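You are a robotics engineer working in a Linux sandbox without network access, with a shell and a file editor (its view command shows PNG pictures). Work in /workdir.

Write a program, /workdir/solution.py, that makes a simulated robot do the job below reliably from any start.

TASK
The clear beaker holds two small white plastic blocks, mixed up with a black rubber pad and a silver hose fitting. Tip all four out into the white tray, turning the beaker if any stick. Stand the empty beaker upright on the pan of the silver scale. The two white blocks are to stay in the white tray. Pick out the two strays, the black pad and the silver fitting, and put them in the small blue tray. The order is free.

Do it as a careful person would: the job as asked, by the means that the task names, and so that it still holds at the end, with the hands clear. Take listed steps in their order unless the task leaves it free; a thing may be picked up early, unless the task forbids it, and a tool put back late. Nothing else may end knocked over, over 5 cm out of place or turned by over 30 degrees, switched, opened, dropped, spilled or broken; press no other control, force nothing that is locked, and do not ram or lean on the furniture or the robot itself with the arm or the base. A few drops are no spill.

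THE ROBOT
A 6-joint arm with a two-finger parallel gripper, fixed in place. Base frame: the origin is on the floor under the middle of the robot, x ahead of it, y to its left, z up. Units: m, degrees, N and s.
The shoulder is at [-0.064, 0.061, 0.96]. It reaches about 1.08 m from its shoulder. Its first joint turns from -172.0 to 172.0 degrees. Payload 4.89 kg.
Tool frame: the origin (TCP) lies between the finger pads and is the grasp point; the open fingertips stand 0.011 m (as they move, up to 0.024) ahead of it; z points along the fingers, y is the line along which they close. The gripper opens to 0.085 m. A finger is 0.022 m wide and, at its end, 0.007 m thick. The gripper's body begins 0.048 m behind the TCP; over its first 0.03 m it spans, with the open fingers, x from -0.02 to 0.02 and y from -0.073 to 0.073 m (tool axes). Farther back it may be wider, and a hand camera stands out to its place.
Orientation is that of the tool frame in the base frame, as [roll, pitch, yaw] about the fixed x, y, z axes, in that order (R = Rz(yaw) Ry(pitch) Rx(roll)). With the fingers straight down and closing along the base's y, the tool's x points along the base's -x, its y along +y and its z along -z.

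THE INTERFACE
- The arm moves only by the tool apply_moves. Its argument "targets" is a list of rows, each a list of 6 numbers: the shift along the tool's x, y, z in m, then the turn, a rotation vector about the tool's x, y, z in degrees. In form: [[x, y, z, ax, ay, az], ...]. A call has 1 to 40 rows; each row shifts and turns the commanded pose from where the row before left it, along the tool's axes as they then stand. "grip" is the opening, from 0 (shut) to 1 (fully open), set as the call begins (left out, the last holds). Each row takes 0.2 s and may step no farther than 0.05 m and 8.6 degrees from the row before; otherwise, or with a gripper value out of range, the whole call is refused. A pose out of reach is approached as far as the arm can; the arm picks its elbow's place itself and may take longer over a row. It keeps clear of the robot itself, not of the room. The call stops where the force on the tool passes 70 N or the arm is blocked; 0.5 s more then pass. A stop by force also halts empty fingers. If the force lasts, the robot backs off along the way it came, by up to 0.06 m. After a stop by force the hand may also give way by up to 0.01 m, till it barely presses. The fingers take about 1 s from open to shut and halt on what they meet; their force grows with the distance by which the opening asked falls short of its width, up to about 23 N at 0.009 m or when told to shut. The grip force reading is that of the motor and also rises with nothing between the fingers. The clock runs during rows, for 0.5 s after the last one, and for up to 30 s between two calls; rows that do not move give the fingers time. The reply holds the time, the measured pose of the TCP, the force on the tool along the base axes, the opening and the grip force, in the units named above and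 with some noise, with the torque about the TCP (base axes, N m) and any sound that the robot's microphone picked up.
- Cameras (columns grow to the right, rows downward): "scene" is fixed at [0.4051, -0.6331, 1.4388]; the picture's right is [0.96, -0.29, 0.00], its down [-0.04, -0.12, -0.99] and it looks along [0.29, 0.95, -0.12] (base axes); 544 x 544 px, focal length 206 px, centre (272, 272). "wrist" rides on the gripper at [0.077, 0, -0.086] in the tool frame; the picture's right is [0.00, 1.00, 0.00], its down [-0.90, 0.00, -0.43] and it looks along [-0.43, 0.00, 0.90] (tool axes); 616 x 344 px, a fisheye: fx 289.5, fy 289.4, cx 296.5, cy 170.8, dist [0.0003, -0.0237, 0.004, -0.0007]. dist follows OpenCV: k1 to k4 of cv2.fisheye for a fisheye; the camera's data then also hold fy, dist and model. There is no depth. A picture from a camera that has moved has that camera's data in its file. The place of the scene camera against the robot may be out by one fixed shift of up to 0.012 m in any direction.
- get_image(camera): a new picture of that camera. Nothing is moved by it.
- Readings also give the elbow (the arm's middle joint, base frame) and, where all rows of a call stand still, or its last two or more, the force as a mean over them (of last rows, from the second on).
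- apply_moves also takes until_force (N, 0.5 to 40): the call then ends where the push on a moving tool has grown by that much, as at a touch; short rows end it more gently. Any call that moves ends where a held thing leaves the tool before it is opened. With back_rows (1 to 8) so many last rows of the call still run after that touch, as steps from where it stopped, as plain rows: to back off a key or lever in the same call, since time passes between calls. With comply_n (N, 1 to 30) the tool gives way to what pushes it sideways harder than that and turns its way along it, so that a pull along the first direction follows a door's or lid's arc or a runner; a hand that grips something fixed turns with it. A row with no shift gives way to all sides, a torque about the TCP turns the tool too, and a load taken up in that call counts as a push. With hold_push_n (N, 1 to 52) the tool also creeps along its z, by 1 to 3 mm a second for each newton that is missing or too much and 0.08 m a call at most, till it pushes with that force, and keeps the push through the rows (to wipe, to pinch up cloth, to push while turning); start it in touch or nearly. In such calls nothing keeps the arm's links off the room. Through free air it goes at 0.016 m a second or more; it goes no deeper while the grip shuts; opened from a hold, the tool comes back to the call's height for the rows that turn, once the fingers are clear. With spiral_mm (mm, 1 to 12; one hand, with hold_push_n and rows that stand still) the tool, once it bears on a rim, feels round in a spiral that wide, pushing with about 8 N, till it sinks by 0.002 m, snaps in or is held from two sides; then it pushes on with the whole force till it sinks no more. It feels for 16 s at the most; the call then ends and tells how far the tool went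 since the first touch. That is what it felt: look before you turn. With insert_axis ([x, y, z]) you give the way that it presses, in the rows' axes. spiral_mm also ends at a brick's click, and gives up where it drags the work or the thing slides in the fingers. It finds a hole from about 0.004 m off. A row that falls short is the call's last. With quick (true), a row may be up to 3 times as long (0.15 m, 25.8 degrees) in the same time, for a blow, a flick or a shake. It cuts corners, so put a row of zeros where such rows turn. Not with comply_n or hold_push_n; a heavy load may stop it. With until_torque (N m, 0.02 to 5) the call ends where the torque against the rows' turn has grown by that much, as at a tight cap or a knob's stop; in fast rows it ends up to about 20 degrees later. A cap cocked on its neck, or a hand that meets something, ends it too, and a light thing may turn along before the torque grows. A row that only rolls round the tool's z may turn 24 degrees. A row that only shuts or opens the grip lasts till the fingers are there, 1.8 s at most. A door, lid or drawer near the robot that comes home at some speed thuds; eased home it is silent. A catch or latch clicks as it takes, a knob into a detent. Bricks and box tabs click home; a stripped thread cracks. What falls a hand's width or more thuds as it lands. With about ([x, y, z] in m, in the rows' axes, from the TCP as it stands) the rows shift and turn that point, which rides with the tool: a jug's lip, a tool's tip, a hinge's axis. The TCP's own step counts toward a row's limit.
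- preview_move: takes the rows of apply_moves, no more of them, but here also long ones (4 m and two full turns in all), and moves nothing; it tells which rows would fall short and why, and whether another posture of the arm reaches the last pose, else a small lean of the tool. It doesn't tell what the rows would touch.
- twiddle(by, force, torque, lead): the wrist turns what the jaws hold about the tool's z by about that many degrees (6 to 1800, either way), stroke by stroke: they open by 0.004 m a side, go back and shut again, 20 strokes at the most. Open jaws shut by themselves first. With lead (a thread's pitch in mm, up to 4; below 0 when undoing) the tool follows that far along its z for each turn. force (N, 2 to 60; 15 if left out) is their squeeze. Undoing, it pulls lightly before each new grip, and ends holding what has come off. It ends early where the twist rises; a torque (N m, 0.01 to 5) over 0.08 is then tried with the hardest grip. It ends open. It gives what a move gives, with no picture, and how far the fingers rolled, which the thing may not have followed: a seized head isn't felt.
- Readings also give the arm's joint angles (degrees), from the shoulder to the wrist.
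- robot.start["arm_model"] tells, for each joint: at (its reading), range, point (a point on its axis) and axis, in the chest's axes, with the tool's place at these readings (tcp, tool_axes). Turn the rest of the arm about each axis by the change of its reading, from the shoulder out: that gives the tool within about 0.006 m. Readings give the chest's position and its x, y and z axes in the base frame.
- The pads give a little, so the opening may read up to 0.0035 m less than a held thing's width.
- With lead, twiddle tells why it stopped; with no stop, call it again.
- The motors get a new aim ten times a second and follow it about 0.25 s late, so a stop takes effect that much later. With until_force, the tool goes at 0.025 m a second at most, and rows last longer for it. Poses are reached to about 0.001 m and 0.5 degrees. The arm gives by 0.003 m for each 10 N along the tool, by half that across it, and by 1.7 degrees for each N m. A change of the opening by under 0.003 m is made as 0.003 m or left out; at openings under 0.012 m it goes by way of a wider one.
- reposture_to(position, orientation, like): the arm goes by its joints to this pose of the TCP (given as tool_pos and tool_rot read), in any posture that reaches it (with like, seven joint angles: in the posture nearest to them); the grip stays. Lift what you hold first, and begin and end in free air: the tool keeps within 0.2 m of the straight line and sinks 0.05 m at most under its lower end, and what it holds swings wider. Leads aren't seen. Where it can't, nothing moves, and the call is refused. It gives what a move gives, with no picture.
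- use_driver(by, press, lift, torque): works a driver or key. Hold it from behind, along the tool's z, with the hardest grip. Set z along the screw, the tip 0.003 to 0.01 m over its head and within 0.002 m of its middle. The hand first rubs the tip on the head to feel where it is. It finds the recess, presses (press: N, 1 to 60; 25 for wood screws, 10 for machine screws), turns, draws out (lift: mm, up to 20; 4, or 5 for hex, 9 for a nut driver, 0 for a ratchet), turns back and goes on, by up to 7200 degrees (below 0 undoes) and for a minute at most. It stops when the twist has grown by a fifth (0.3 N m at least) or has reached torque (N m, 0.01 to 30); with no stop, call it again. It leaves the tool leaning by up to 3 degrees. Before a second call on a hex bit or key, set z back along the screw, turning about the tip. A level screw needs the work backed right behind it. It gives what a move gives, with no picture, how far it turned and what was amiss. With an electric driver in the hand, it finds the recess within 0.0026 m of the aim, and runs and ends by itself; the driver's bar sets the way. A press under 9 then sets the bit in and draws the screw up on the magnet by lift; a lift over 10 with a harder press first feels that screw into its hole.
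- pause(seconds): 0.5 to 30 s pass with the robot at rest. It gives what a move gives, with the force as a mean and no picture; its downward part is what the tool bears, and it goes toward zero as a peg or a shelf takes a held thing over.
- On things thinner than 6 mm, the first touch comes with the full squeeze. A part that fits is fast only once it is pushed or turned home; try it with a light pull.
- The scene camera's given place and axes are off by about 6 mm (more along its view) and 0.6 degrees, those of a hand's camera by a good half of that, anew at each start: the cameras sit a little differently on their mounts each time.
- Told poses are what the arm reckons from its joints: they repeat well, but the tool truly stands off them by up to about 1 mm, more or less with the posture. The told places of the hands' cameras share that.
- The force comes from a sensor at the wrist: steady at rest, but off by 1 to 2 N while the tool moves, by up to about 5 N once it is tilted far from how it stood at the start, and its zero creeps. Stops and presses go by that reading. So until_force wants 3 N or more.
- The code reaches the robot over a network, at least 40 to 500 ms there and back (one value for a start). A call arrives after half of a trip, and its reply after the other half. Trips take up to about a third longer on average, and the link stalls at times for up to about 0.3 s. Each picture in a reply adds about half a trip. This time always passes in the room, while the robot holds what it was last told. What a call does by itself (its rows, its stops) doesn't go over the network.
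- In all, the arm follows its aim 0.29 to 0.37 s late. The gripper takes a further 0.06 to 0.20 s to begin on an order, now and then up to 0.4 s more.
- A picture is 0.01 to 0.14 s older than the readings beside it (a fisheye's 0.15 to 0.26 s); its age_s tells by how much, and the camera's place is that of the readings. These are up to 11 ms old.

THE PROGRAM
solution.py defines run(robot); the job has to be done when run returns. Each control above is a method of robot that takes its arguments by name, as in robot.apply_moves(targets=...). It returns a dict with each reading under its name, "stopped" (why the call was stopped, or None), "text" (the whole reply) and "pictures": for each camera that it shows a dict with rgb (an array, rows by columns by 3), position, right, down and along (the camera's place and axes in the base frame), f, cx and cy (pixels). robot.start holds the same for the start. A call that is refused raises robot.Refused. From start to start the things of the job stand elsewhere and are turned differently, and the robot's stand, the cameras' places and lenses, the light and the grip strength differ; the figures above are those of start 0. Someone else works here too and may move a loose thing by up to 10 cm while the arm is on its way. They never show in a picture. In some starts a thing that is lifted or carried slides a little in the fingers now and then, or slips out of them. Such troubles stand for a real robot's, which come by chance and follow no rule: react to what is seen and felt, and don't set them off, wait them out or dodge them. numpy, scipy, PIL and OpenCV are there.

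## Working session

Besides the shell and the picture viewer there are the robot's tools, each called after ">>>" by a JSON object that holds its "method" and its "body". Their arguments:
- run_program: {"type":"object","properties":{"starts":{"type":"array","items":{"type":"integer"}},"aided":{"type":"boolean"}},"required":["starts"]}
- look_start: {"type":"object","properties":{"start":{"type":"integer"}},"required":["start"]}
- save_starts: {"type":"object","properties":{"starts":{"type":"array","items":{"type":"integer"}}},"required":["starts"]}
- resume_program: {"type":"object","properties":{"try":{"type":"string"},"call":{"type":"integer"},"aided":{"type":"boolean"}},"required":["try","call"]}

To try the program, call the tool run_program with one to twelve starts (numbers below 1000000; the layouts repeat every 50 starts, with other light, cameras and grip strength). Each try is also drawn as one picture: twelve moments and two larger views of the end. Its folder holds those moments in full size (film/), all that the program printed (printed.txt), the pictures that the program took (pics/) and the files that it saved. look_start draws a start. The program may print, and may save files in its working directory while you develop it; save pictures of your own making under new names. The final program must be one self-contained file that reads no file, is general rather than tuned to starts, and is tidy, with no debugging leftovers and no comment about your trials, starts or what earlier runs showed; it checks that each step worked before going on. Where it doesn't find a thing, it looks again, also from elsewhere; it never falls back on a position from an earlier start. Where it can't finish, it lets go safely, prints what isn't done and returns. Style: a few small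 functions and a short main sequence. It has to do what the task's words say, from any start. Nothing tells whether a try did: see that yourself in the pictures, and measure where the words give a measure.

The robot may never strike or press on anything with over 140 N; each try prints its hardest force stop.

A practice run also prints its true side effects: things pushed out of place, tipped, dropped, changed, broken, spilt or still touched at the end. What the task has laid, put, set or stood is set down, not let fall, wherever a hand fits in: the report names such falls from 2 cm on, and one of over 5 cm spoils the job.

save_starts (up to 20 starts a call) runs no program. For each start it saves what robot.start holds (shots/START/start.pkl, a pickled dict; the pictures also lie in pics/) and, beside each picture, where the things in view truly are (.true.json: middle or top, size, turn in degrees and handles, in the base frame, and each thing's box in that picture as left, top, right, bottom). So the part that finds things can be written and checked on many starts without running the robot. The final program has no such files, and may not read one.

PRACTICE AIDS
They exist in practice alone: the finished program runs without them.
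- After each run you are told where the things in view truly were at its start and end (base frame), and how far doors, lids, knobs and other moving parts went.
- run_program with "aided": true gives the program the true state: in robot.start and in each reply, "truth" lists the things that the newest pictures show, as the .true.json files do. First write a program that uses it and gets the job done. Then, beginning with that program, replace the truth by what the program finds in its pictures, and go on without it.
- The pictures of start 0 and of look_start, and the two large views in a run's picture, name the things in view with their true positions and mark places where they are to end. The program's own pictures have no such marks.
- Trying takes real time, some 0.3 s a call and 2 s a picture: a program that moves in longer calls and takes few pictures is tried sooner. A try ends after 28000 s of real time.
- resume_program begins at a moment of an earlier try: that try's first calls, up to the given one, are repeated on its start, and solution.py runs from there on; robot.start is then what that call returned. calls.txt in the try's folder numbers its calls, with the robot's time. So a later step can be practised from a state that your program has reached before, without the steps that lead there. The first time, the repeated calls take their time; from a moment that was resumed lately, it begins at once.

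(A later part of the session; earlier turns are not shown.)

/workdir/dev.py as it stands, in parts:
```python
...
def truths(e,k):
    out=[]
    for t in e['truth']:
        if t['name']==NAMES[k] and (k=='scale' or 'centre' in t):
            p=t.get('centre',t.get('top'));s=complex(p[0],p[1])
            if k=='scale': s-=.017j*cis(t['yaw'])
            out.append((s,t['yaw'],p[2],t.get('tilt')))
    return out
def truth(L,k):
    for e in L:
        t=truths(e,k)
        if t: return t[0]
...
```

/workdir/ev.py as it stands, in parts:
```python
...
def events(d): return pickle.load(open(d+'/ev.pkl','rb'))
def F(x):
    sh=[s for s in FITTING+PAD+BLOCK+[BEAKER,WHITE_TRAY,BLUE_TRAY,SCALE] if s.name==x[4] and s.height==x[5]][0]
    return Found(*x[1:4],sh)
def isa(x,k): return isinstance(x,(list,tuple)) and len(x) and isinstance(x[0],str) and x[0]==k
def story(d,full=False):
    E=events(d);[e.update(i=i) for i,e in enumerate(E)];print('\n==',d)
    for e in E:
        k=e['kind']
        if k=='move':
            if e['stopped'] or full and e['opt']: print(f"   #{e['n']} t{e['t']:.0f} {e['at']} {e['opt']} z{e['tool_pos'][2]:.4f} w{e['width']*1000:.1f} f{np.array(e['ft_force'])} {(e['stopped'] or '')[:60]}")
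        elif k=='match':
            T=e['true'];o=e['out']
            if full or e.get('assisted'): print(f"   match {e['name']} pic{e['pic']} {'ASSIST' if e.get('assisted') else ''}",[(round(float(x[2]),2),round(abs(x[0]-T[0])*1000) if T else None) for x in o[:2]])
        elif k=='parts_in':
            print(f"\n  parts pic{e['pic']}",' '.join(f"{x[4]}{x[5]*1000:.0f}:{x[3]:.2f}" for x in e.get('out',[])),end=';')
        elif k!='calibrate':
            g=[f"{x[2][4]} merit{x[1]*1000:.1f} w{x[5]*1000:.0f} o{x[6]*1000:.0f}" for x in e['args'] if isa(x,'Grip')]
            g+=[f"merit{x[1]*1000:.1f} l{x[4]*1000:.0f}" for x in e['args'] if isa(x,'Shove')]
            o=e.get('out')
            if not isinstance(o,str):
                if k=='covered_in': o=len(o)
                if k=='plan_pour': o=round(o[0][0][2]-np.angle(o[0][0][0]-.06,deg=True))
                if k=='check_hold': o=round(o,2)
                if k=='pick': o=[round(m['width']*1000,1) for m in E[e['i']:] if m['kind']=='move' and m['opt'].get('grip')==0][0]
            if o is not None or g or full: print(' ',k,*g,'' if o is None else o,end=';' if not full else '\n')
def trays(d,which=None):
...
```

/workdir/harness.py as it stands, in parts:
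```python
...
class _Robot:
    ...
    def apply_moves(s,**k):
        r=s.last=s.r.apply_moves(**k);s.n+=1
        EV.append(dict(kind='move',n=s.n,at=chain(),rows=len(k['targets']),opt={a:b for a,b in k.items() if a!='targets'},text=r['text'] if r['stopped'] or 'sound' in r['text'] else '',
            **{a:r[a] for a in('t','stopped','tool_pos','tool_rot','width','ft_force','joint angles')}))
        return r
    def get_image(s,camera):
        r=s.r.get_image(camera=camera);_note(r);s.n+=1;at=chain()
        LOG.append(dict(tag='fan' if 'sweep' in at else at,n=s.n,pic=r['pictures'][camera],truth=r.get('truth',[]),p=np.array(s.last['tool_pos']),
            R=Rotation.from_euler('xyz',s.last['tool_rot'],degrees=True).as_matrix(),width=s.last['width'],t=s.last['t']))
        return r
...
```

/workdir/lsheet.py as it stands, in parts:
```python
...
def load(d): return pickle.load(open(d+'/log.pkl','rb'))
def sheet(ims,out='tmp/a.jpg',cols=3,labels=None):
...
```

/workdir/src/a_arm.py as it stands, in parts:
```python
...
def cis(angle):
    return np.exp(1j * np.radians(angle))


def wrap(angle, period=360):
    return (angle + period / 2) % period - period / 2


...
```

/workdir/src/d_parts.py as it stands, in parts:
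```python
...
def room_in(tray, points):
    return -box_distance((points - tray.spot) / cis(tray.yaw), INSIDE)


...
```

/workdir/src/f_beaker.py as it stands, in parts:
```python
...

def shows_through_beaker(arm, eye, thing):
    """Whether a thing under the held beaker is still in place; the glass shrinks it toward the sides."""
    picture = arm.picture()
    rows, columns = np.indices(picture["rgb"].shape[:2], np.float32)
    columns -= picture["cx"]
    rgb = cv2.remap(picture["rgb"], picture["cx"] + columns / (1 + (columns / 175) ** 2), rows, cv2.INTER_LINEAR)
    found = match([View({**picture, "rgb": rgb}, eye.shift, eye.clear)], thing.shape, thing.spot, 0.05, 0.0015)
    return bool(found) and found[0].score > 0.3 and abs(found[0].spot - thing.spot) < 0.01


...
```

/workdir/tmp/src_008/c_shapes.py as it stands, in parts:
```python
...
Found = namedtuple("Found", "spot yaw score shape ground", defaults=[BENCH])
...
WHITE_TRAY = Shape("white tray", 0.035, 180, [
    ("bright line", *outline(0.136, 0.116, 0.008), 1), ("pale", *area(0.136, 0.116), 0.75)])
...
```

View /workdir/tmp/a.jpg

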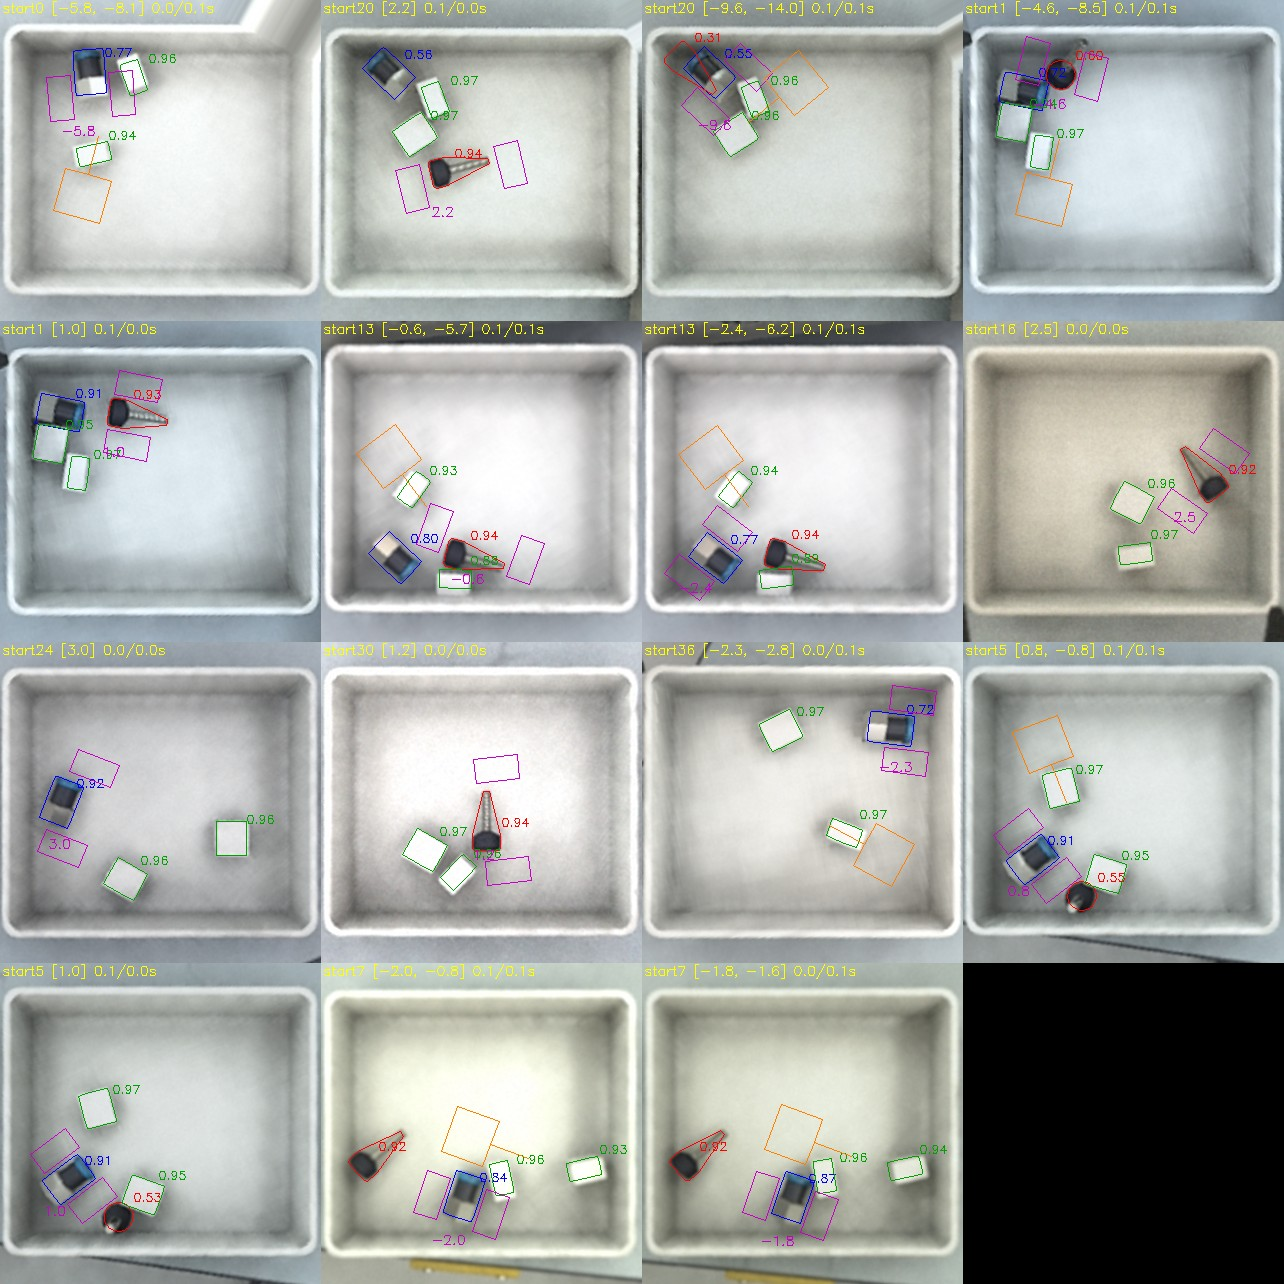

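>>> {"method": "run_program", "body": {"starts": [6,8,10,11,12,14,22,13], "aided": true}}

```text
start 6: the program ran to its end; ended at 1529 s after 517 calls; force stops 0; side effects: none; picture: runs/010_start6/film.png
truly, at the start (base frame, m): lab beaker middle [0.436, 0.311, 0.847], turned 44.0 degrees; weighing tray middle [0.561, 0.15, 0.817], turned 157.0 degrees; bench scale pan top [0.525, 0.568, 0.818], turned -45.0 degrees; weighing tray top [0.561, 0.15, 0.804], turned 157.0 degrees; guide block middle [0.422, 0.322, 0.809], turned 44.0 degrees; spare clamp pad middle [0.434, 0.334, 0.819], turned 44.0 degrees; spacer tray middle [0.768, -0.078, 0.807], turned -76.0 degrees; hose fitting middle [0.451, 0.315, 0.815], turned 44.0 degrees; bench scale tare button middle [0.491, 0.455, 0.819], slid to -0.0 (shut 0.0, open 0.002)
truly, at the end (base frame, m): lab beaker middle [0.529, 0.571, 0.865], turned 83.0 degrees; weighing tray middle [0.563, 0.156, 0.817], turned 158.0 degrees; bench scale pan top [0.525, 0.568, 0.818], turned -45.0 degrees; weighing tray top [0.563, 0.156, 0.804], turned 158.0 degrees; spare clamp pad middle [0.793, -0.089, 0.815], turned -31.0 degrees; spacer tray middle [0.768, -0.078, 0.807], turned -76.0 degrees; hose fitting middle [0.608, 0.121, 0.811], turned 175.0 degrees; start button middle [0.925, 0.143, 0.86], slid to -0.0 (shut 0.0, open 0.004); reset button middle [0.884, 0.184, 0.86], slid to -0.0 (shut 0.0, open 0.004); mode dial middle [0.849, 0.255, 0.864], turned to 0.0 degrees (shut 0.0, open 120.0); emergency stop button middle [0.965, 0.194, 0.878], slid to 0.0 (shut 0.0, open 0.008); plug-in relay middle [1.061, 0.007, 0.81], turned 135.0 degrees; tester power switch middle [0.8, 0.303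, 0.864], turned to 60.0 degrees (shut 0.0, open 60.0); relay tray middle [1.089, 0.0, 0.809], turned 135.0 degrees
truly, parts that move: bench scale tare button slides from 0 (shut) to 2 (open) mm: -0 at the start, -0 to -0 on the way, -0 at the end; start button slides from 0 (shut) to 4 (open) mm: -0 at the start, -0 to -0 on the way, -0 at the end; reset button slides from 0 (shut) to 4 (open) mm: -0 at the start, -0 to -0 on the way, -0 at the end; emergency stop button slides from 0 (shut) to 8 (open) mm: 0 at the start, 0 to 0 on the way, 0 at the end; mode dial turns from 0 (shut) to 120 (open) degrees: 0 at the start, 0 to 0 on the way, 0 at the end; tester power switch turns from 0 (shut) to 60 (open) degrees: 60 at the start, 60 to 60 on the way, 60 at the end; print button slides from 0 (shut) to 4 (open) mm: -0 at the start, -0 to -0 on the way, -0 at the end; alcohol dispenser dish slides from 0 (shut) to 12 (open) mm: -0 at the start, -0 to -0 on the way, -0 at the end
the fingers did not get down between the parts
the fingers did not get down between the parts
the fingers did not get down between the parts
the fingers did not get down between the parts
the fingers did not get down between the parts
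the fingers did not get down between the parts
the fitting could not be moved
the fingers did not get down between the parts
the fingers did not get down between the parts
the fingers did not get down between the parts
the fingers did not get down between the parts
the fingers did not get down between the parts
the fingers did not get down between the parts
the fingers did not get down between the parts
the fingers did not get down between the parts
the fitting could not be moved
the fingers did not get down between the parts
the fingers did not get down between the parts
the fingers did not get down between the parts
the fingers did not get down between the parts
the fingers did not get down between the parts
the fingers did not get down between the parts
the fingers did not get down between the parts
the fingers did not get down between the parts
the fitting could not be moved
the fingers did not get down between the parts
the fingers did not get down between the parts
the fingers did not get down between the parts
the fingers did not get down between the parts
the fingers did not get down between the parts
the fingers did not get down between the parts
the fingers did not get down between the parts
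the fingers did not get down between the parts
the fitting could not be moved
Stopped, because the fitting could not be moved. Not done: move the strays to the blue tray; leave just the two blocks in the white tray; leave the beaker on the pan

start 8: the program ran to its end; ended at 543 s after 196 calls; force stops 0; side effects: none; picture: runs/010_start8/film.png
truly, at the start (base frame, m): lab beaker middle [0.433, 0.269, 0.847], turned -56.0 degrees; weighing tray middle [0.632, 0.098, 0.817], turned 63.0 degrees; bench scale pan top [0.532, 0.575, 0.818], turned -45.0 degrees; weighing tray top [0.632, 0.098, 0.804], turned 63.0 degrees; guide block middle [0.446, 0.28, 0.809], turned -56.0 degrees; spacer tray middle [0.928, -0.274, 0.807], turned -149.0 degrees
truly, at the end (base frame, m): lab beaker middle [0.53, 0.572, 0.865], turned -7.0 degrees; weighing tray middle [0.633, 0.097, 0.817], turned 64.0 degrees; bench scale pan top [0.532, 0.575, 0.818], turned -45.0 degrees; guide block middle [0.654, 0.037, 0.809], turned -173.0 degrees; weighing tray top [0.633, 0.097, 0.804], turned 64.0 degrees; guide block middle [0.647, 0.082, 0.809], turned 75.0 degrees; spacer tray middle [0.927, -0.273, 0.807], turned -149.0 degrees; bench scale middle [0.52, 0.562, 0.809], turned -45.0 degrees; printer switch middle [0.708, 0.446, 0.895], turned to 60.0 degrees (shut 0.0, open 60.0); bench scale tare button middle [0.498, 0.462, 0.819], slid to -0.0 (shut 0.0, open 0.002); alcohol dispenser dish middle [0.686, 0.799, 0.882], slid to -0.0 (shut 0.0, open 0.012); antistatic brush middle [0.739, 0.654, 0.817], turned -145.0 degrees; print button middle [0.743, 0.4, 0.89], slid to -0.0 (shut 0.0, open 0.004); alcohol dispenser middle [0.686, 0.799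, 0.84], turned 135.0 degrees; label roll middle [0.79, 0.486, 0.833], turned 135.0 degrees; tester power switch middle [0.8, 0.303, 0.864], turned to 60.0 degrees (shut 0.0, open 60.0)
truly, parts that move: bench scale tare button slides from 0 (shut) to 2 (open) mm: -0 at the start, -0 to -0 on the way, -0 at the end; start button slides from 0 (shut) to 4 (open) mm: -0 at the start, -0 to -0 on the way, -0 at the end; alcohol dispenser dish slides from 0 (shut) to 12 (open) mm: -0 at the start, -0 to -0 on the way, -0 at the end; printer switch turns from 0 (shut) to 60 (open) degrees: 60 at the start, 60 to 60 on the way, 60 at the end; print button slides from 0 (shut) to 4 (open) mm: -0 at the start, -0 to -0 on the way, -0 at the end; tester power switch turns from 0 (shut) to 60 (open) degrees: 60 at the start, 60 to 60 on the way, 60 at the end; mode dial turns from 0 (shut) to 120 (open) degrees: 0 at the start, 0 to 0 on the way, 0 at the end; reset button slides from 0 (shut) to 4 (open) mm: -0 at the start, -0 to -0 on the way, -0 at the end

start 10: the program ran to its end; ended at 797 s after 303 calls; force stops 0; side effects: none; picture: runs/010_start10/film.png
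truly, at the start (base frame, m): lab beaker middle [0.413, 0.285, 0.847], turned -170.0 degrees; weighing tray middle [0.711, -0.045, 0.817], turned -80.0 degrees; bench scale pan top [0.56, 0.54, 0.818], turned -45.0 degrees; guide block middle [0.423, 0.292, 0.809], turned -170.0 degrees; weighing tray top [0.711, -0.045, 0.804], turned -80.0 degrees; guide block middle [0.419, 0.268, 0.809], turned -170.0 degrees; spacer tray middle [0.96, -0.184, 0.807], turned -176.0 degrees; hose fitting middle [0.398, 0.29, 0.815], turned -170.0 degrees; print button middle [0.708, 0.364, 0.89], slid to -0.0 (shut 0.0, open 0.004); bench scale tare button middle [0.525, 0.428, 0.819], slid to -0.0 (shut 0.0, open 0.002); tester power switch middle [0.765, 0.267, 0.864], turned to 60.0 degrees (shut 0.0, open 60.0)
truly, at the end (base frame, m): lab beaker middle [0.561, 0.54, 0.865], turned -127.0 degrees; weighing tray middle [0.732, -0.046, 0.817], turned -74.0 degrees; bench scale pan top [0.56, 0.54, 0.818], turned -45.0 degrees; weighing tray top [0.732, -0.046, 0.804], turned -74.0 degrees; spacer tray middle [0.96, -0.19, 0.807], turned -175.0 degrees; printer switch middle [0.672, 0.411, 0.895], turned to 60.0 degrees (shut 0.0, open 60.0); bench scale middle [0.547, 0.528, 0.809], turned -45.0 degrees; alcohol dispenser dish middle [0.651, 0.764, 0.882], slid to -0.0 (shut 0.0, open 0.012); bench scale tare button middle [0.525, 0.428, 0.819], slid to -0.0 (shut 0.0, open 0.002); print button middle [0.708, 0.364, 0.89], slid to -0.0 (shut 0.0, open 0.004); label roll middle [0.754, 0.45, 0.833], turned 135.0 degrees; antistatic brush middle [0.767, 0.619, 0.817], turned -145.0 degrees; alcohol dispenser middle [0.651, 0.764, 0.84], turned 135.0 degrees; tester power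 switch middle [0.765, 0.267, 0.864], turned to 60.0 degrees (shut 0.0, open 60.0)
truly, parts that move: print button slides from 0 (shut) to 4 (open) mm: -0 at the start, -0 to -0 on the way, -0 at the end; bench scale tare button slides from 0 (shut) to 2 (open) mm: -0 at the start, -0 to -0 on the way, -0 at the end; tester power switch turns from 0 (shut) to 60 (open) degrees: 60 at the start, 60 to 60 on the way, 60 at the end; printer switch turns from 0 (shut) to 60 (open) degrees: 60 at the start, 60 to 60 on the way, 60 at the end; emergency stop button slides from 0 (shut) to 8 (open) mm: 0 at the start, 0 to 0 on the way, 0 at the end; start button slides from 0 (shut) to 4 (open) mm: -0 at the start, -0 to -0 on the way, -0 at the end; reset button slides from 0 (shut) to 4 (open) mm: -0 at the start, -0 to -0 on the way, -0 at the end; mode dial turns from 0 (shut) to 120 (open) degrees: 0 at the start, 0 to 0 on the way, 0 at the end
the fingers did not get down between the parts
the fingers did not get down between the parts
the fingers did not get down between the parts
the fingers did not get down between the parts
the fingers did not get down between the parts
the fingers did not get down between the parts
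the fitting could not be moved
the fingers did not get down between the parts
the fingers did not get down between the parts
the fingers did not get down between the parts
the fingers did not get down between the parts
the fingers did not get down between the parts
the fingers did not get down between the parts

start 11: the program ran to its end; ended at 1880 s after 655 calls; force stops 0; side effects: none; picture: runs/010_start11/film.png
truly, at the start (base frame, m): lab beaker middle [0.691, 0.128, 0.847], turned 175.0 degrees; weighing tray middle [0.767, -0.047, 0.817], turned 28.0 degrees; bench scale pan top [0.588, 0.56, 0.818], turned -45.0 degrees; weighing tray top [0.767, -0.047, 0.804], turned 28.0 degrees; spacer tray middle [1.028, -0.263, 0.807], turned -120.0 degrees
truly, at the end (base frame, m): lab beaker middle [0.587, 0.551, 0.865], turned -163.0 degrees; weighing tray middle [0.767, -0.047, 0.817], turned 28.0 degrees; bench scale pan top [0.588, 0.56, 0.818], turned -45.0 degrees; guide block middle [0.773, -0.042, 0.812], turned -90.0 degrees; weighing tray top [0.767, -0.047, 0.804], turned 28.0 degrees; guide block middle [0.783, -0.071, 0.813], turned 115.0 degrees; spare clamp pad middle [0.797, -0.086, 0.819], turned -29.0 degrees; spacer tray middle [1.028, -0.263, 0.807], turned -120.0 degrees; hose fitting middle [0.773, -0.084, 0.815], turned 3.0 degrees; start button middle [0.925, 0.072, 0.86], slid to -0.0 (shut 0.0, open 0.004); mode dial middle [0.849, 0.184, 0.864], turned to 0.0 degrees (shut 0.0, open 120.0); emergency stop button middle [0.965, 0.124, 0.878], slid to 0.0 (shut 0.0, open 0.008); tester power switch middle [0.8, 0.232, 0.864], turned to 60.0 degrees (shut 0.0, open 60.0); plug-in relay middle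 [1.061, -0.064, 0.81], turned 135.0 degrees; relay tray middle [1.089, -0.071, 0.809], turned 135.0 degrees; print button middle [0.743, 0.329, 0.89], slid to -0.0 (shut 0.0, open 0.004)
truly, parts that move: printer switch turns from 0 (shut) to 60 (open) degrees: 60 at the start, 60 to 60 on the way, 60 at the end; print button slides from 0 (shut) to 4 (open) mm: -0 at the start, -0 to -0 on the way, -0 at the end; bench scale tare button slides from 0 (shut) to 2 (open) mm: -0 at the start, -0 to -0 on the way, -0 at the end; emergency stop button slides from 0 (shut) to 8 (open) mm: 0 at the start, 0 to 0 on the way, 0 at the end; start button slides from 0 (shut) to 4 (open) mm: -0 at the start, -0 to -0 on the way, -0 at the end; reset button slides from 0 (shut) to 4 (open) mm: -0 at the start, -0 to -0 on the way, -0 at the end; alcohol dispenser dish slides from 0 (shut) to 12 (open) mm: -0 at the start, -0 to -0 on the way, -0 at the end; tester power switch turns from 0 (shut) to 60 (open) degrees: 60 at the start, 60 to 60 on the way, 60 at the end
the fingers did not get down between the parts
the fingers did not get down between the parts
the fingers did not get down between the parts
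the fingers did not get down between the parts
the fingers did not get down between the parts
the fitting and the pad could not be moved
the fingers did not get down between the parts
the fingers did not get down between the parts
the fitting and the pad could not be moved
the fitting and the pad could not be moved
the fingers did not get down between the parts
the fitting and the pad could not be moved
Stopped, because the fitting and the pad could not be moved. Not done: move the strays to the blue tray; leave just the two blocks in the white tray; leave the beaker on the pan

start 12: the program ran to its end; ended at 327 s after 131 calls; force stops 0; side effects: none; picture: runs/010_start12/film.png
truly, at the start (base frame, m): lab beaker middle [0.539, 0.308, 0.847], turned -23.0 degrees; weighing tray middle [0.709, 0.041, 0.817], turned -63.0 degrees; bench scale pan top [0.508, 0.592, 0.818], turned -45.0 degrees; weighing tray top [0.709, 0.041, 0.804], turned -63.0 degrees; spacer tray middle [0.945, -0.156, 0.807], turned 155.0 degrees; bench scale tare button middle [0.474, 0.479, 0.819], slid to -0.0 (shut 0.0, open 0.002)
truly, at the end (base frame, m): lab beaker middle [0.511, 0.592, 0.865], turned -8.0 degrees; weighing tray middle [0.709, 0.041, 0.817], turned -63.0 degrees; bench scale pan top [0.508, 0.592, 0.818], turned -45.0 degrees; weighing tray top [0.709, 0.041, 0.804], turned -63.0 degrees; spacer tray middle [0.943, -0.16, 0.807], turned 156.0 degrees; bench scale middle [0.496, 0.579, 0.809], turned -45.0 degrees; alcohol dispenser dish middle [0.651, 0.764, 0.882], slid to -0.0 (shut 0.0, open 0.012); bench scale tare button middle [0.474, 0.479, 0.819], slid to -0.0 (shut 0.0, open 0.002); printer switch middle [0.672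, 0.411, 0.895], turned to 60.0 degrees (shut 0.0, open 60.0); alcohol dispenser middle [0.651, 0.764, 0.84], turned 135.0 degrees; antistatic brush middle [0.715, 0.671, 0.817], turned -145.0 degrees; print button middle [0.708, 0.364, 0.89], slid to -0.0 (shut 0.0, open 0.004); label roll middle [0.754, 0.45, 0.833], turned 135.0 degrees
truly, parts that move: bench scale tare button slides from 0 (shut) to 2 (open) mm: -0 at the start, -0 to -0 on the way, -0 at the end; printer switch turns from 0 (shut) to 60 (open) degrees: 60 at the start, 60 to 60 on the way, 60 at the end; print button slides from 0 (shut) to 4 (open) mm: -0 at the start, -0 to -0 on the way, -0 at the end; start button slides from 0 (shut) to 4 (open) mm: -0 at the start, -0 to -0 on the way, -0 at the end; emergency stop button slides from 0 (shut) to 8 (open) mm: 0 at the start, 0 to 0 on the way, 0 at the end; mode dial turns from 0 (shut) to 120 (open) degrees: 0 at the start, 0 to 0 on the way, 0 at the end; reset button slides from 0 (shut) to 4 (open) mm: -0 at the start, -0 to -0 on the way, -0 at the end; alcohol dispenser dish slides from 0 (shut) to 12 (open) mm: -0 at the start, -0 to -0 on the way, -0 at the end

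start 14: the program ran to its end; ended at 1513 s after 454 calls; force stops 0; side effects: none; picture: runs/010_start14/film.png
truly, at the start (base frame, m): lab beaker middle [0.569, 0.276, 0.847], turned -45.0 degrees; weighing tray middle [0.788, 0.053, 0.817], turned 82.0 degrees; bench scale pan top [0.556, 0.528, 0.818], turned -45.0 degrees; weighing tray top [0.788, 0.053, 0.804], turned 82.0 degrees; spare clamp pad middle [0.592, 0.278, 0.819], turned -45.0 degrees; spacer tray middle [1.016, -0.295, 0.807], turned -44.0 degrees; hose fitting middle [0.573, 0.261, 0.815], turned -45.0 degrees; bench scale tare button middle [0.522, 0.416, 0.819], slid to -0.0 (shut 0.0, open 0.002); printer switch middle [0.743, 0.411, 0.895], turned to 60.0 degrees (shut 0.0, open 60.0); bench scale middle [0.544, 0.515, 0.809], turned -45.0 degrees; print button middle [0.779, 0.364, 0.89], slid to -0.0 (shut 0.0, open 0.004); tester power switch middle [0.836, 0.267, 0.864], turned to 60.0 degrees (shut 0.0, open 60.0); label roll middle [0.825, 0.45, 0.833], turned 135.0 degrees; antistatic brush middle [0.763, 0.607, 0.817], turned -145.0 degrees
truly, at the end (base frame, m): lab beaker middle [0.551, 0.523, 0.865], turned -27.0 degrees; weighing tray middle [0.801, 0.041, 0.817], turned 83.0 degrees; bench scale pan top [0.556, 0.528, 0.818], turned -45.0 degrees; guide block middle [0.843, 0.011, 0.813], turned -47.0 degrees; weighing tray top [0.801, 0.041, 0.804], turned 83.0 degrees; guide block middle [0.815, 0.004, 0.813], turned -47.0 degrees; spare clamp pad middle [1.031, -0.28, 0.809], turned -97.0 degrees; spacer tray middle [1.016, -0.295, 0.807], turned -44.0 degrees; hose fitting middle [0.834, -0.01, 0.811], turned -14.0 degrees; reset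 button middle [0.919, 0.148, 0.86], slid to -0.0 (shut 0.0, open 0.004); start button middle [0.96, 0.107, 0.86], slid to -0.0 (shut 0.0, open 0.004); mode dial middle [0.884, 0.219, 0.864], turned to 0.0 degrees (shut 0.0, open 120.0); emergency stop button middle [1.001, 0.159, 0.878], slid to 0.0 (shut 0.0, open 0.008); tester power switch middle [0.836, 0.267, 0.864], turned to 60.0 degrees (shut 0.0, open 60.0); plug-in relay middle [1.096, -0.028, 0.81], turned 135.0 degrees; relay tray middle [1.124, -0.035, 0.809], turned 135.0 degrees
truly, parts that move: bench scale tare button slides from 0 (shut) to 2 (open) mm: -0 at the start, -0 to -0 on the way, -0 at the end; printer switch turns from 0 (shut) to 60 (open) degrees: 60 at the start, 60 to 60 on the way, 60 at the end; print button slides from 0 (shut) to 4 (open) mm: -0 at the start, -0 to -0 on the way, -0 at the end; tester power switch turns from 0 (shut) to 60 (open) degrees: 60 at the start, 60 to 60 on the way, 60 at the end; start button slides from 0 (shut) to 4 (open) mm: -0 at the start, -0 to -0 on the way, -0 at the end; alcohol dispenser dish slides from 0 (shut) to 12 (open) mm: -0 at the start, -0 to -0 on the way, -0 at the end; reset button slides from 0 (shut) to 4 (open) mm: -0 at the start, -0 to -0 on the way, -0 at the end; mode dial turns from 0 (shut) to 120 (open) degrees: 0 at the start, 0 to 0 on the way, 0 at the end
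the fitting could not be moved
the fitting could not be moved
the fitting could not be moved
the fitting could not be moved
Stopped, because the fitting could not be moved. Not done: move the strays to the blue tray; leave just the two blocks in the white tray; leave the beaker on the pan

start 22: the program ran to its end; ended at 1463 s after 475 calls; force stops 0; side effects: weigh tray was pushed out of place; picture: runs/010_start22/film.png
truly, at the start (base frame, m): lab beaker middle [0.383, -0.302, 0.847], turned 101.0 degrees; weighing tray middle [0.209, -0.562, 0.817], turned -163.0 degrees; bench scale pan top [0.832, -0.339, 0.818], turned -135.0 degrees; weighing tray top [0.209, -0.562, 0.804], turned -163.0 degrees; spacer tray middle [0.086, -0.811, 0.807], turned 125.0 degrees; hose fitting middle [0.388, -0.287, 0.815], turned 101.0 degrees; reset button middle [0.431, -0.636, 0.86], slid to -0.0 (shut 0.0, open 0.004); mode dial middle [0.502, -0.601, 0.864], turned to 0.0 degrees (shut 0.0, open 120.0); tester power switch middle [0.55, -0.553, 0.864], turned to 60.0 degrees (shut 0.0, open 60.0); start button middle [0.39, -0.677, 0.86], slid to -0.0 (shut 0.0, open 0.004); emergency stop button middle [0.442, -0.718, 0.878], slid to 0.0 (shut 0.0, open 0.008); print button middle [0.647, -0.496, 0.89], slid to -0.0 (shut 0.0, open 0.004); printer switch middle [0.694, -0.46, 0.895], turned to 60.0 degrees (shut 0.0, open 60.0)
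truly, at the end (base frame, m): lab beaker middle [0.834, -0.339, 0.865], turned 156.0 degrees; weighing tray middle [0.166, -0.621, 0.817], turned -173.0 degrees; bench scale pan top [0.832, -0.339, 0.818], turned -135.0 degrees; guide block middle [0.111, -0.671, 0.813], turned -154.0 degrees; weighing tray top [0.166, -0.621, 0.804], turned -173.0 degrees; guide block middle [0.134, -0.65, 0.812], turned 131.0 degrees; spare clamp pad middle [0.067, -0.821, 0.809], turned -21.0 degrees; spacer tray middle [0.084, -0.812, 0.807], turned 124.0 degrees; hose fitting middle [0.13, -0.67, 0.811], turned -49.0 degrees; plug-in relay middle [0.255, -0.813, 0.81], turned 45.0 degrees; start button middle [0.39, -0.677, 0.86], slid to -0.0 (shut 0.0, open 0.004); relay tray middle [0.247, -0.841, 0.809], turned 45.0 degrees; plug-in relay middle [0.24, -0.87, 0.81], turned 45.0 degrees; reset button middle [0.431, -0.636, 0.86], slid to -0.0 (shut 0.0, open 0.004); emergency stop button middle [0.442, -0.718, 0.878], slid to 0.0 (shut 0.0, open 0.008); empty-socket board middle [0.127, -0.962, 0.81], turned 45.0 degrees
truly, parts that move: reset button slides from 0 (shut) to 4 (open) mm: -0 at the start, -0 to -0 on the way, -0 at the end; mode dial turns from 0 (shut) to 120 (open) degrees: 0 at the start, 0 to 0 on the way, 0 at the end; tester power switch turns from 0 (shut) to 60 (open) degrees: 60 at the start, 60 to 60 on the way, 60 at the end; start button slides from 0 (shut) to 4 (open) mm: -0 at the start, -0 to -0 on the way, -0 at the end; emergency stop button slides from 0 (shut) to 8 (open) mm: 0 at the start, 0 to 0 on the way, 0 at the end; print button slides from 0 (shut) to 4 (open) mm: -0 at the start, -0 to -0 on the way, -0 at the end; printer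 switch turns from 0 (shut) to 60 (open) degrees: 60 at the start, 60 to 60 on the way, 60 at the end; outer clamp bar turns from 0 (shut) to 88 (open) degrees: 0 at the start, 0 to 0 on the way, 0 at the end
the fingers did not get down between the parts
the fingers did not get down between the parts
the fingers did not get down between the parts
the fingers did not get down between the parts
the fingers did not get down between the parts
the fingers did not get down between the parts
the fitting and the pad could not be moved
the fingers did not get down between the parts
the fingers did not get down between the parts
the fingers did not get down between the parts
the fitting and the pad could not be moved
the fitting and the pad could not be moved
the fitting could not be moved
Stopped, because the fitting could not be moved. Not done: move the strays to the blue tray; leave just the two blocks in the white tray; leave the beaker on the pan

start 13: the program ran to its end; ended at 1150 s after 407 calls; force stops 0; side effects: none; picture: runs/010_start13/film.png
truly, at the start (base frame, m): lab beaker middle [0.749, 0.028, 0.847], turned -120.0 degrees; weighing tray middle [0.822, 0.143, 0.817], turned -39.0 degrees; bench scale pan top [0.655, 0.586, 0.818], turned -45.0 degrees; weighing tray top [0.822, 0.143, 0.804], turned -39.0 degrees; spacer tray middle [1.061, -0.229, 0.807], turned -114.0 degrees; bench scale tare button middle [0.621, 0.474, 0.819], slid to -0.0 (shut 0.0, open 0.002); printer switch middle [0.743, 0.482, 0.895], turned to 60.0 degrees (shut 0.0, open 60.0); tester power switch middle [0.836, 0.338, 0.864], turned to 60.0 degrees (shut 0.0, open 60.0); mode dial middle [0.884, 0.29, 0.864], turned to 0.0 degrees (shut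 0.0, open 120.0)
truly, at the end (base frame, m): lab beaker middle [0.657, 0.583, 0.865], turned -79.0 degrees; weighing tray middle [0.838, 0.134, 0.817], turned -38.0 degrees; bench scale pan top [0.655, 0.586, 0.818], turned -45.0 degrees; guide block middle [0.871, 0.116, 0.809], turned 61.0 degrees; weighing tray top [0.838, 0.134, 0.804], turned -38.0 degrees; guide block middle [0.85, 0.082, 0.812], turned 114.0 degrees; spare clamp pad middle [0.827, 0.098, 0.809], turned 34.0 degrees; spacer tray middle [1.061, -0.229, 0.807], turned -114.0 degrees; hose fitting middle [0.828, 0.082, 0.811], turned 51.0 degrees; reset button middle [0.919, 0.219, 0.86], slid to -0.0 (shut 0.0, open 0.004); start button middle [0.96, 0.178, 0.86], slid to -0.0 (shut 0.0, open 0.004); mode dial middle [0.884, 0.29, 0.864], turned to 0.0 degrees (shut 0.0, open 120.0); tester power switch middle [0.836, 0.338, 0.864], turned to 60.0 degrees (shut 0.0, open 60.0); plug-in relay middle [1.096, 0.042, 0.81], turned 135.0 degrees; relay tray middle [1.124, 0.035, 0.809], turned 135.0 degrees; label roll middle [0.825, 0.521, 0.833], turned 135.0 degrees
truly, parts that move: bench scale tare button slides from 0 (shut) to 2 (open) mm: -0 at the start, -0 to -0 on the way, -0 at the end; printer switch turns from 0 (shut) to 60 (open) degrees: 60 at the start, 60 to 60 on the way, 60 at the end; tester power switch turns from 0 (shut) to 60 (open) degrees: 60 at the start, 60 to 60 on the way, 60 at the end; mode dial turns from 0 (shut) to 120 (open) degrees: 0 at the start, 0 to 0 on the way, 0 at the end; start button slides from 0 (shut) to 4 (open) mm: -0 at the start, -0 to -0 on the way, -0 at the end; alcohol dispenser dish slides from 0 (shut) to 12 (open) mm: -0 at the start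, -0 to -0 on the way, -0 at the end; print button slides from 0 (shut) to 4 (open) mm: -0 at the start, -0 to -0 on the way, -0 at the end; reset button slides from 0 (shut) to 4 (open) mm: -0 at the start, -0 to -0 on the way, -0 at the end
the fitting and the pad could not be moved
the fitting and the pad could not be moved
the fitting and the pad could not be moved
the fitting and the pad could not be moved
Stopped, because the fitting and the pad could not be moved. Not done: move the strays to the blue tray; leave just the two blocks in the white tray; leave the beaker on the pan
```

```bash
cd /workdir; cat > t_land.py <<'E'
from ev import *
ims=[];lab=[]
for d in sys.argv[1:]:
    E=events(d);L=load(d)
    P=[e for e in E if e['kind']=='parts_in'][:1]
    if not P: continue
    e=L[P[0]['pic']];T=truths(e,'white tray')[0];tray=Found(T[0],T[1],1,WHITE_TRAY);T0=truth(L,'white tray')
    hd=[x for x in E if x['kind']=='plan_pour'][0]['out'][0][0][2];h=cis(hd)
    o=f"{d[5:]} off{hd-np.angle(T[0]-.06,deg=True):.0f} dir{wrap(hd-T[1],180):.0f} tray{abs(T[0]-T0[0])*1000:.0f}"
    for k in('fitting','pad','block'):
        for t in truths(e,k):
            q=(t[0]-T[0])/h*1000;o+=f" {k[0]}({q.real:.0f},{q.imag:.0f})w{room_in(tray,np.array(t[0]))*1000:.0f}z{(t[2]-.804)*1000:.0f}"
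    print(o)
    a,b=trays(d,1);q=h/cis(F([x for x in P[0]['args'] if isa(x,'Found')][0]).yaw)*36
    cv2.arrowedLine(a[0],(160,160),(int(160+q.real),int(160+q.imag)),(255,255,0),1);ims+=a;lab+=b
sheet(ims,'tmp/a.jpg',4,lab)
E
python t_land.py runs/010_*
```

```text
010_start10 off-60 dir15 tray2 f(29,34)w16z7 p(3,11)w45z5 b(44,2)w24z5 b(54,24)w19z9
010_start11 off-67 dir81 tray0 f(35,-7)w23z11 p(47,16)w7z15 b(23,-13)w35z8 b(31,20)w22z9
010_start12 off-60 dir7 tray0 f(33,17)w35z7 p(-1,-8)w48z5 b(47,-13)w17z5 b(31,-2)w35z8
010_start13 off-80 dir-33 tray18 f(46,-27)w9z7 p(29,-22)w22z5 b(28,25)w29z5 b(53,-6)w22z8
010_start14 off-73 dir27 tray18 f(59,13)w17z7 p(2,-3)w54z5 b(38,10)w29z9 b(35,-6)w32z9
010_start22 off-59 dir27 tray11 f(51,26)w10z7 p(24,16)w31z5 b(47,-4)w22z9 b(43,11)w27z8
010_start6 off-62 dir-22 tray1 f(51,16)w13z7 p(39,7)w28z5 b(36,-31)w14z9 b(68,-21)w11z5
010_start8 off-60 dir66 tray1 f(51,-31)w17z7 p(32,1)w27z15 b(47,-4)w15z5 b(26,29)w21z5
```

View /workdir/tmp/a.jpg

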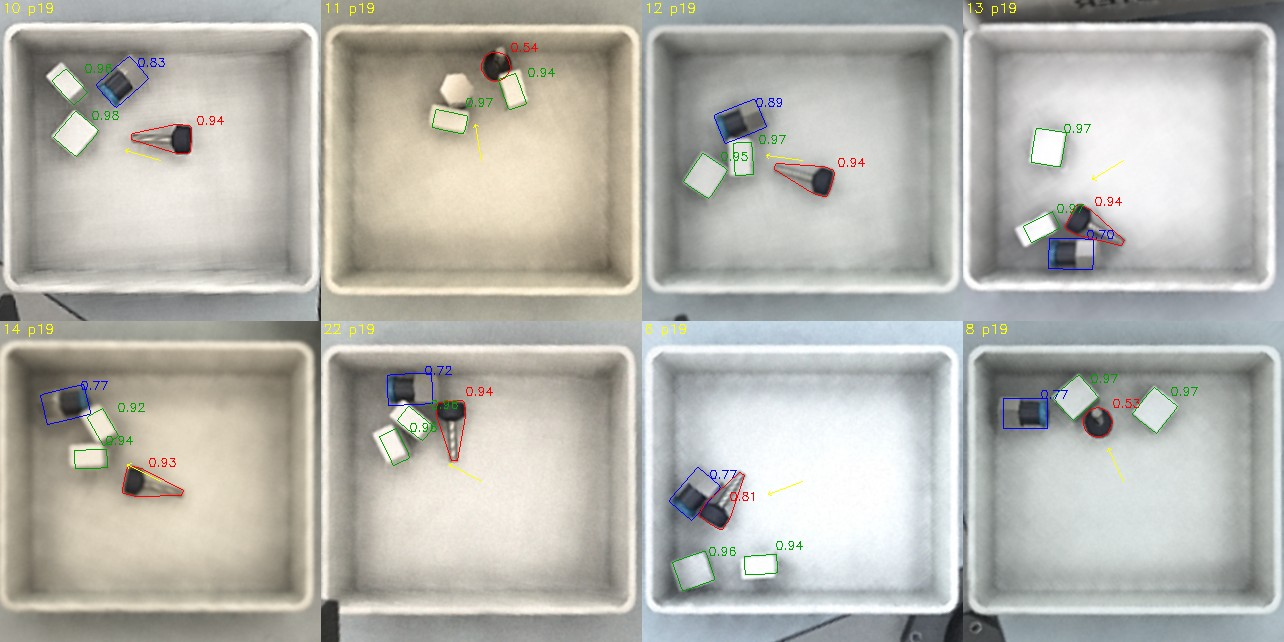

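```bash
cd /workdir && python - <<'E'
from ev import *
for d in ['runs/010_start14','runs/010_start13','runs/010_start22','runs/010_start12']:
    E=events(d);L=load(d);print(d)
    o=''
    for i,e in enumerate(L[:21]):
        t=truths(e,'white tray')
        if t and i>9: o+=f" {i}:{e['tag'].split('/')[1][:6]}({t[0][0].real*1000:.0f},{t[0][0].imag*1000:.0f},{t[0][1]:.0f})"
    print(o)
    for m in E:
        if m['kind']=='move' and m['at']=='persist/pour/go/follow': print('  ',m['n'],m['rows'],np.round(m['tool_pos'],3).tolist(),m['ft_force'],m['text'][-80:].replace('\n',' '))
        if m['kind'] in('check_hold','shows_through_beaker'): print('  ',m['kind'],m['out'])
    b=[t for e in L[12:16] for t in e['truth'] if t['name']=='lab beaker'];print([ (t['centre'],t['tilt']) for t in b][-1], L[15]['p'],L[15]['tag'])
E
```

```text
runs/010_start14
 10:survey(788,53,82) 11:pour(788,53,82) 12:pour(788,53,82) 13:pour(788,53,82) 14:pour(788,53,82) 15:pour(788,53,82) 16:weigh(801,41,83) 17:weigh(801,41,83) 18:weigh(801,41,83) 19:pour_r(801,41,83) 20:sort_s(801,41,83)
   check_hold 0.6782494187355042
   shows_through_beaker True
   check_hold 0.7077769041061401
   53 11 [0.784, 0.064, 0.881] [0.4, 0.1, -0.2] 
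   54 40 [0.788, 0.054, 0.864] [0.0, 1.5, -0.3] 
   55 40 [0.786, 0.059, 0.862] [0.7, 1.9, -1.3] 
   56 23 [0.782, 0.07, 0.872] [-2.8, 6.7, 10.7] 
   57 15 [0.771, 0.097, 0.974] [0.3, -0.7, -1.4] 
([0.775, 0.094, 0.952], 55) [0.8 0.1 1. ] persist/pour/check_hold/view/picture
runs/010_start13
 10:survey(822,143,-39) 11:pour(822,143,-39) 12:pour(822,143,-39) 13:pour(822,143,-39) 14:pour(822,143,-39) 15:pour(822,143,-39) 16:weigh(838,134,-38) 17:weigh(838,134,-38) 18:weigh(838,134,-38) 19:pour_r(838,134,-38) 20:sort_s(838,134,-38)
   check_hold 1.0902225971221924
   shows_through_beaker True
   check_hold 0.8077237010002136
   53 11 [0.819, 0.148, 0.881] [1.1, 0.3, -2.3] 
   54 40 [0.822, 0.137, 0.864] [1.7, 0.4, -2.4] 
   55 40 [0.82, 0.142, 0.862] [2.3, 0.6, -2.5] 
   56 23 [0.818, 0.152, 0.871] [6.9, -0.3, -6.0] 
   57 15 [0.806, 0.18, 0.975] [0.2, 0.4, -1.7] 
([0.809, 0.176, 0.951], 55) [0.8 0.2 1. ] persist/pour/check_hold/view/picture
runs/010_start22
 10:survey(209,-562,-163) 11:pour(209,-562,-163) 12:pour(209,-562,-163) 13:pour(209,-562,-163) 14:pour(209,-562,-163) 15:pour(209,-562,-163) 16:weigh(202,-571,-162) 17:weigh(202,-571,-162) 18:weigh(202,-571,-162) 19:pour_r(202,-571,-162) 20:sort_s(202,-571,-162)
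   check_hold 1.2591674327850342
   shows_through_beaker True
   check_hold 1.0141260623931885
   54 11 [0.219, -0.552, 0.88] [0.4, -0.4, 0.2] 
   55 40 [0.211, -0.562, 0.864] [0.9, -0.4, 0.2] 
   56 40 [0.215, -0.558, 0.862] [0.5, -0.4, 0.5] 
   57 23 [0.223, -0.549, 0.871] [2.1, 1.9, 2.7] 
   58 15 [0.243, -0.529, 0.976] [-0.2, 0.0, -1.5] 
([0.24, -0.533, 0.949], 55) [ 0.2 -0.5  1. ] persist/pour/check_hold/view/picture
runs/010_start12
 10:survey(709,41,-63) 11:pour(709,41,-63) 12:pour(709,41,-63) 13:pour(709,41,-63) 14:pour(709,41,-63) 15:pour(709,41,-63) 16:weigh(709,41,-63) 17:weigh(709,41,-63) 18:weigh(709,41,-63) 19:pour_r(709,41,-63) 20:sort_s(709,41,-63)
   check_hold 0.3211781084537506
   shows_through_beaker True
   check_hold 0.7967390418052673
   53 11 [0.701, 0.05, 0.881] [-2.1, 0.0, 1.9] 
   54 40 [0.708, 0.039, 0.864] [-2.8, -0.5, 3.6] 
   55 40 [0.706, 0.043, 0.863] [-2.2, -0.9, 6.1] 
   56 23 [0.699, 0.053, 0.87] [-2.9, -0.5, 7.0] 
   57 15 [0.682, 0.079, 0.976] [-0.3, 0.7, -0.7] 
([0.686, 0.075, 0.953], 55) [0.7 0.1 1. ] persist/pour/check_hold/view/picture
```

```bash
cd /workdir && cat > solution.py <<'E'
import cv2
def run(robot):
    r=robot.pause(seconds=1);print(r['ft_force'],r['torque'])
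    cv2.imwrite('w.png',robot.get_image(camera='wrist')['pictures']['wrist']['rgb'][...,::-1])
E
```

```text
(no output)
```

>>> {"method": "resume_program", "body": {"try": "010_start14", "call": 56}}

```text
start 14: the program ran to its end; ended at 133 s after 2 calls; force stops 0; side effects: beaker tipped; beaker is still touched; picture: runs/011_start14/film.png
truly, at the start (base frame, m): lab beaker middle [0.569, 0.276, 0.847], turned -45.0 degrees; weighing tray middle [0.788, 0.053, 0.817], turned 82.0 degrees; bench scale pan top [0.556, 0.528, 0.818], turned -45.0 degrees; weighing tray top [0.788, 0.053, 0.804], turned 82.0 degrees; spare clamp pad middle [0.592, 0.278, 0.819], turned -45.0 degrees; spacer tray middle [1.016, -0.295, 0.807], turned -44.0 degrees; hose fitting middle [0.573, 0.261, 0.815], turned -45.0 degrees; bench scale tare button middle [0.522, 0.416, 0.819], slid to -0.0 (shut 0.0, open 0.002); printer switch middle [0.743, 0.411, 0.895], turned to 60.0 degrees (shut 0.0, open 60.0); bench scale middle [0.544, 0.515, 0.809], turned -45.0 degrees; print button middle [0.779, 0.364, 0.89], slid to -0.0 (shut 0.0, open 0.004); tester power switch middle [0.836, 0.267, 0.864], turned to 60.0 degrees (shut 0.0, open 60.0); label roll middle [0.825, 0.45, 0.833], turned 135.0 degrees; antistatic brush middle [0.763, 0.607, 0.817], turned -145.0 degrees
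truly, at the end (base frame, m): lab beaker middle [0.775, 0.094, 0.952], turned -140.0 degrees; weighing tray middle [0.788, 0.053, 0.817], turned 82.0 degrees; bench scale pan top [0.556, 0.528, 0.818], turned -45.0 degrees; weighing tray top [0.788, 0.053, 0.804], turned 82.0 degrees; spacer tray middle [1.016, -0.295, 0.807], turned -44.0 degrees; reset button middle [0.919, 0.148, 0.86], slid to -0.0 (shut 0.0, open 0.004); mode dial middle [0.884, 0.219, 0.864], turned to 0.0 degrees (shut 0.0, open 120.0); start button middle [0.96, 0.107, 0.86], slid to -0.0 (shut 0.0, open 0.004); tester power switch middle [0.836, 0.267, 0.864], turned to 60.0 degrees (shut 0.0, open 60.0); emergency stop button middle [1.001, 0.159, 0.878], slid to 0.0 (shut 0.0, open 0.008); printer switch middle [0.743, 0.411, 0.895], turned to 60.0 degrees (shut 0.0, open 60.0); plug-in relay middle [1.096, -0.028, 0.81], turned 135.0 degrees; relay tray middle [1.124, -0.035, 0.809], turned 135.0 degrees; plug-in relay middle [1.153, -0.042, 0.81], turned 135.0 degrees
truly, parts that move: bench scale tare button slides from 0 (shut) to 2 (open) mm: -0 at the start, -0 to -0 on the way, -0 at the end; printer switch turns from 0 (shut) to 60 (open) degrees: 60 at the start, 60 to 60 on the way, 60 at the end; print button slides from 0 (shut) to 4 (open) mm: -0 at the start, -0 to -0 on the way, -0 at the end; tester power switch turns from 0 (shut) to 60 (open) degrees: 60 at the start, 60 to 60 on the way, 60 at the end; alcohol dispenser dish slides from 0 (shut) to 12 (open) mm: -0 at the start, -0 to -0 on the way, -0 at the end; mode dial turns from 0 (shut) to 120 (open) degrees: 0 at the start, 0 to 0 on the way, 0 at the end; emergency stop button slides from 0 (shut) to 8 (open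) mm: 0 at the start, 0 to 0 on the way, 0 at the end; reset button slides from 0 (shut) to 4 (open) mm: -0 at the start, -0 to -0 on the way, -0 at the end
[0.0, -0.1, -1.0] [-0.03, 0.0, 0.02]
```

```bash
cd /workdir && python - <<'E'
import cv2,numpy as np,glob
f=sorted(glob.glob('runs/011_start14/film/*.png'));print(f[-3:])
a=cv2.imread('runs/011_start14/film.png');print(a.shape)
h=a.shape[0]
b=cv2.imread(f[0]) 
cv2.imwrite('tmp/a.jpg',a[int(h*.5):])
E
```

```text
['runs/011_start14/film/09_110s.png', 'runs/011_start14/film/10_126s.png', 'runs/011_start14/film/11_133s.png']
(1000, 1280, 3)
```

View /workdir/tmp/a.jpg

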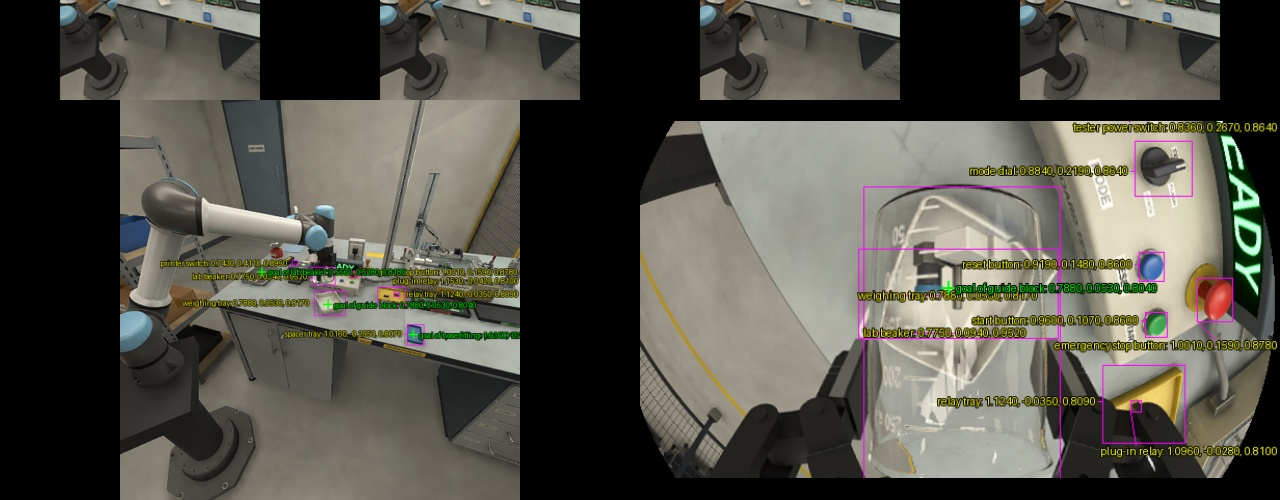

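```bash
cd /workdir && sed -n 54,64p runs/010_start14/calls.txt; cat > solution.py <<'E'
import cv2,numpy as np
from scipy.spatial.transform import Rotation
def run(robot):
    R=Rotation.from_euler('xyz',robot.start['tool_rot'],degrees=True)
    cv2.imwrite('w.png',robot.get_image(camera='wrist')['pictures']['wrist']['rgb'][...,::-1])
    for k in range(6):
        r=robot.pause(seconds=1);print(r['tool_pos'][2],R.inv().apply(r['ft_force']).round(1),R.inv().apply(r['torque']).round(2))
        robot.apply_moves(targets=[[*R.inv().apply([0,0,.002]).tolist(),0,0,0]])
E
```

```text
54 127.2 s get_image
55 129.0 s apply_moves
56 129.5 s get_image
57 133.0 s apply_moves
58 142.1 s apply_moves
59 151.1 s apply_moves
60 156.7 s apply_moves
61 160.8 s apply_moves
62 165.6 s apply_moves
63 166.9 s apply_moves
64 167.3 s get_image
```

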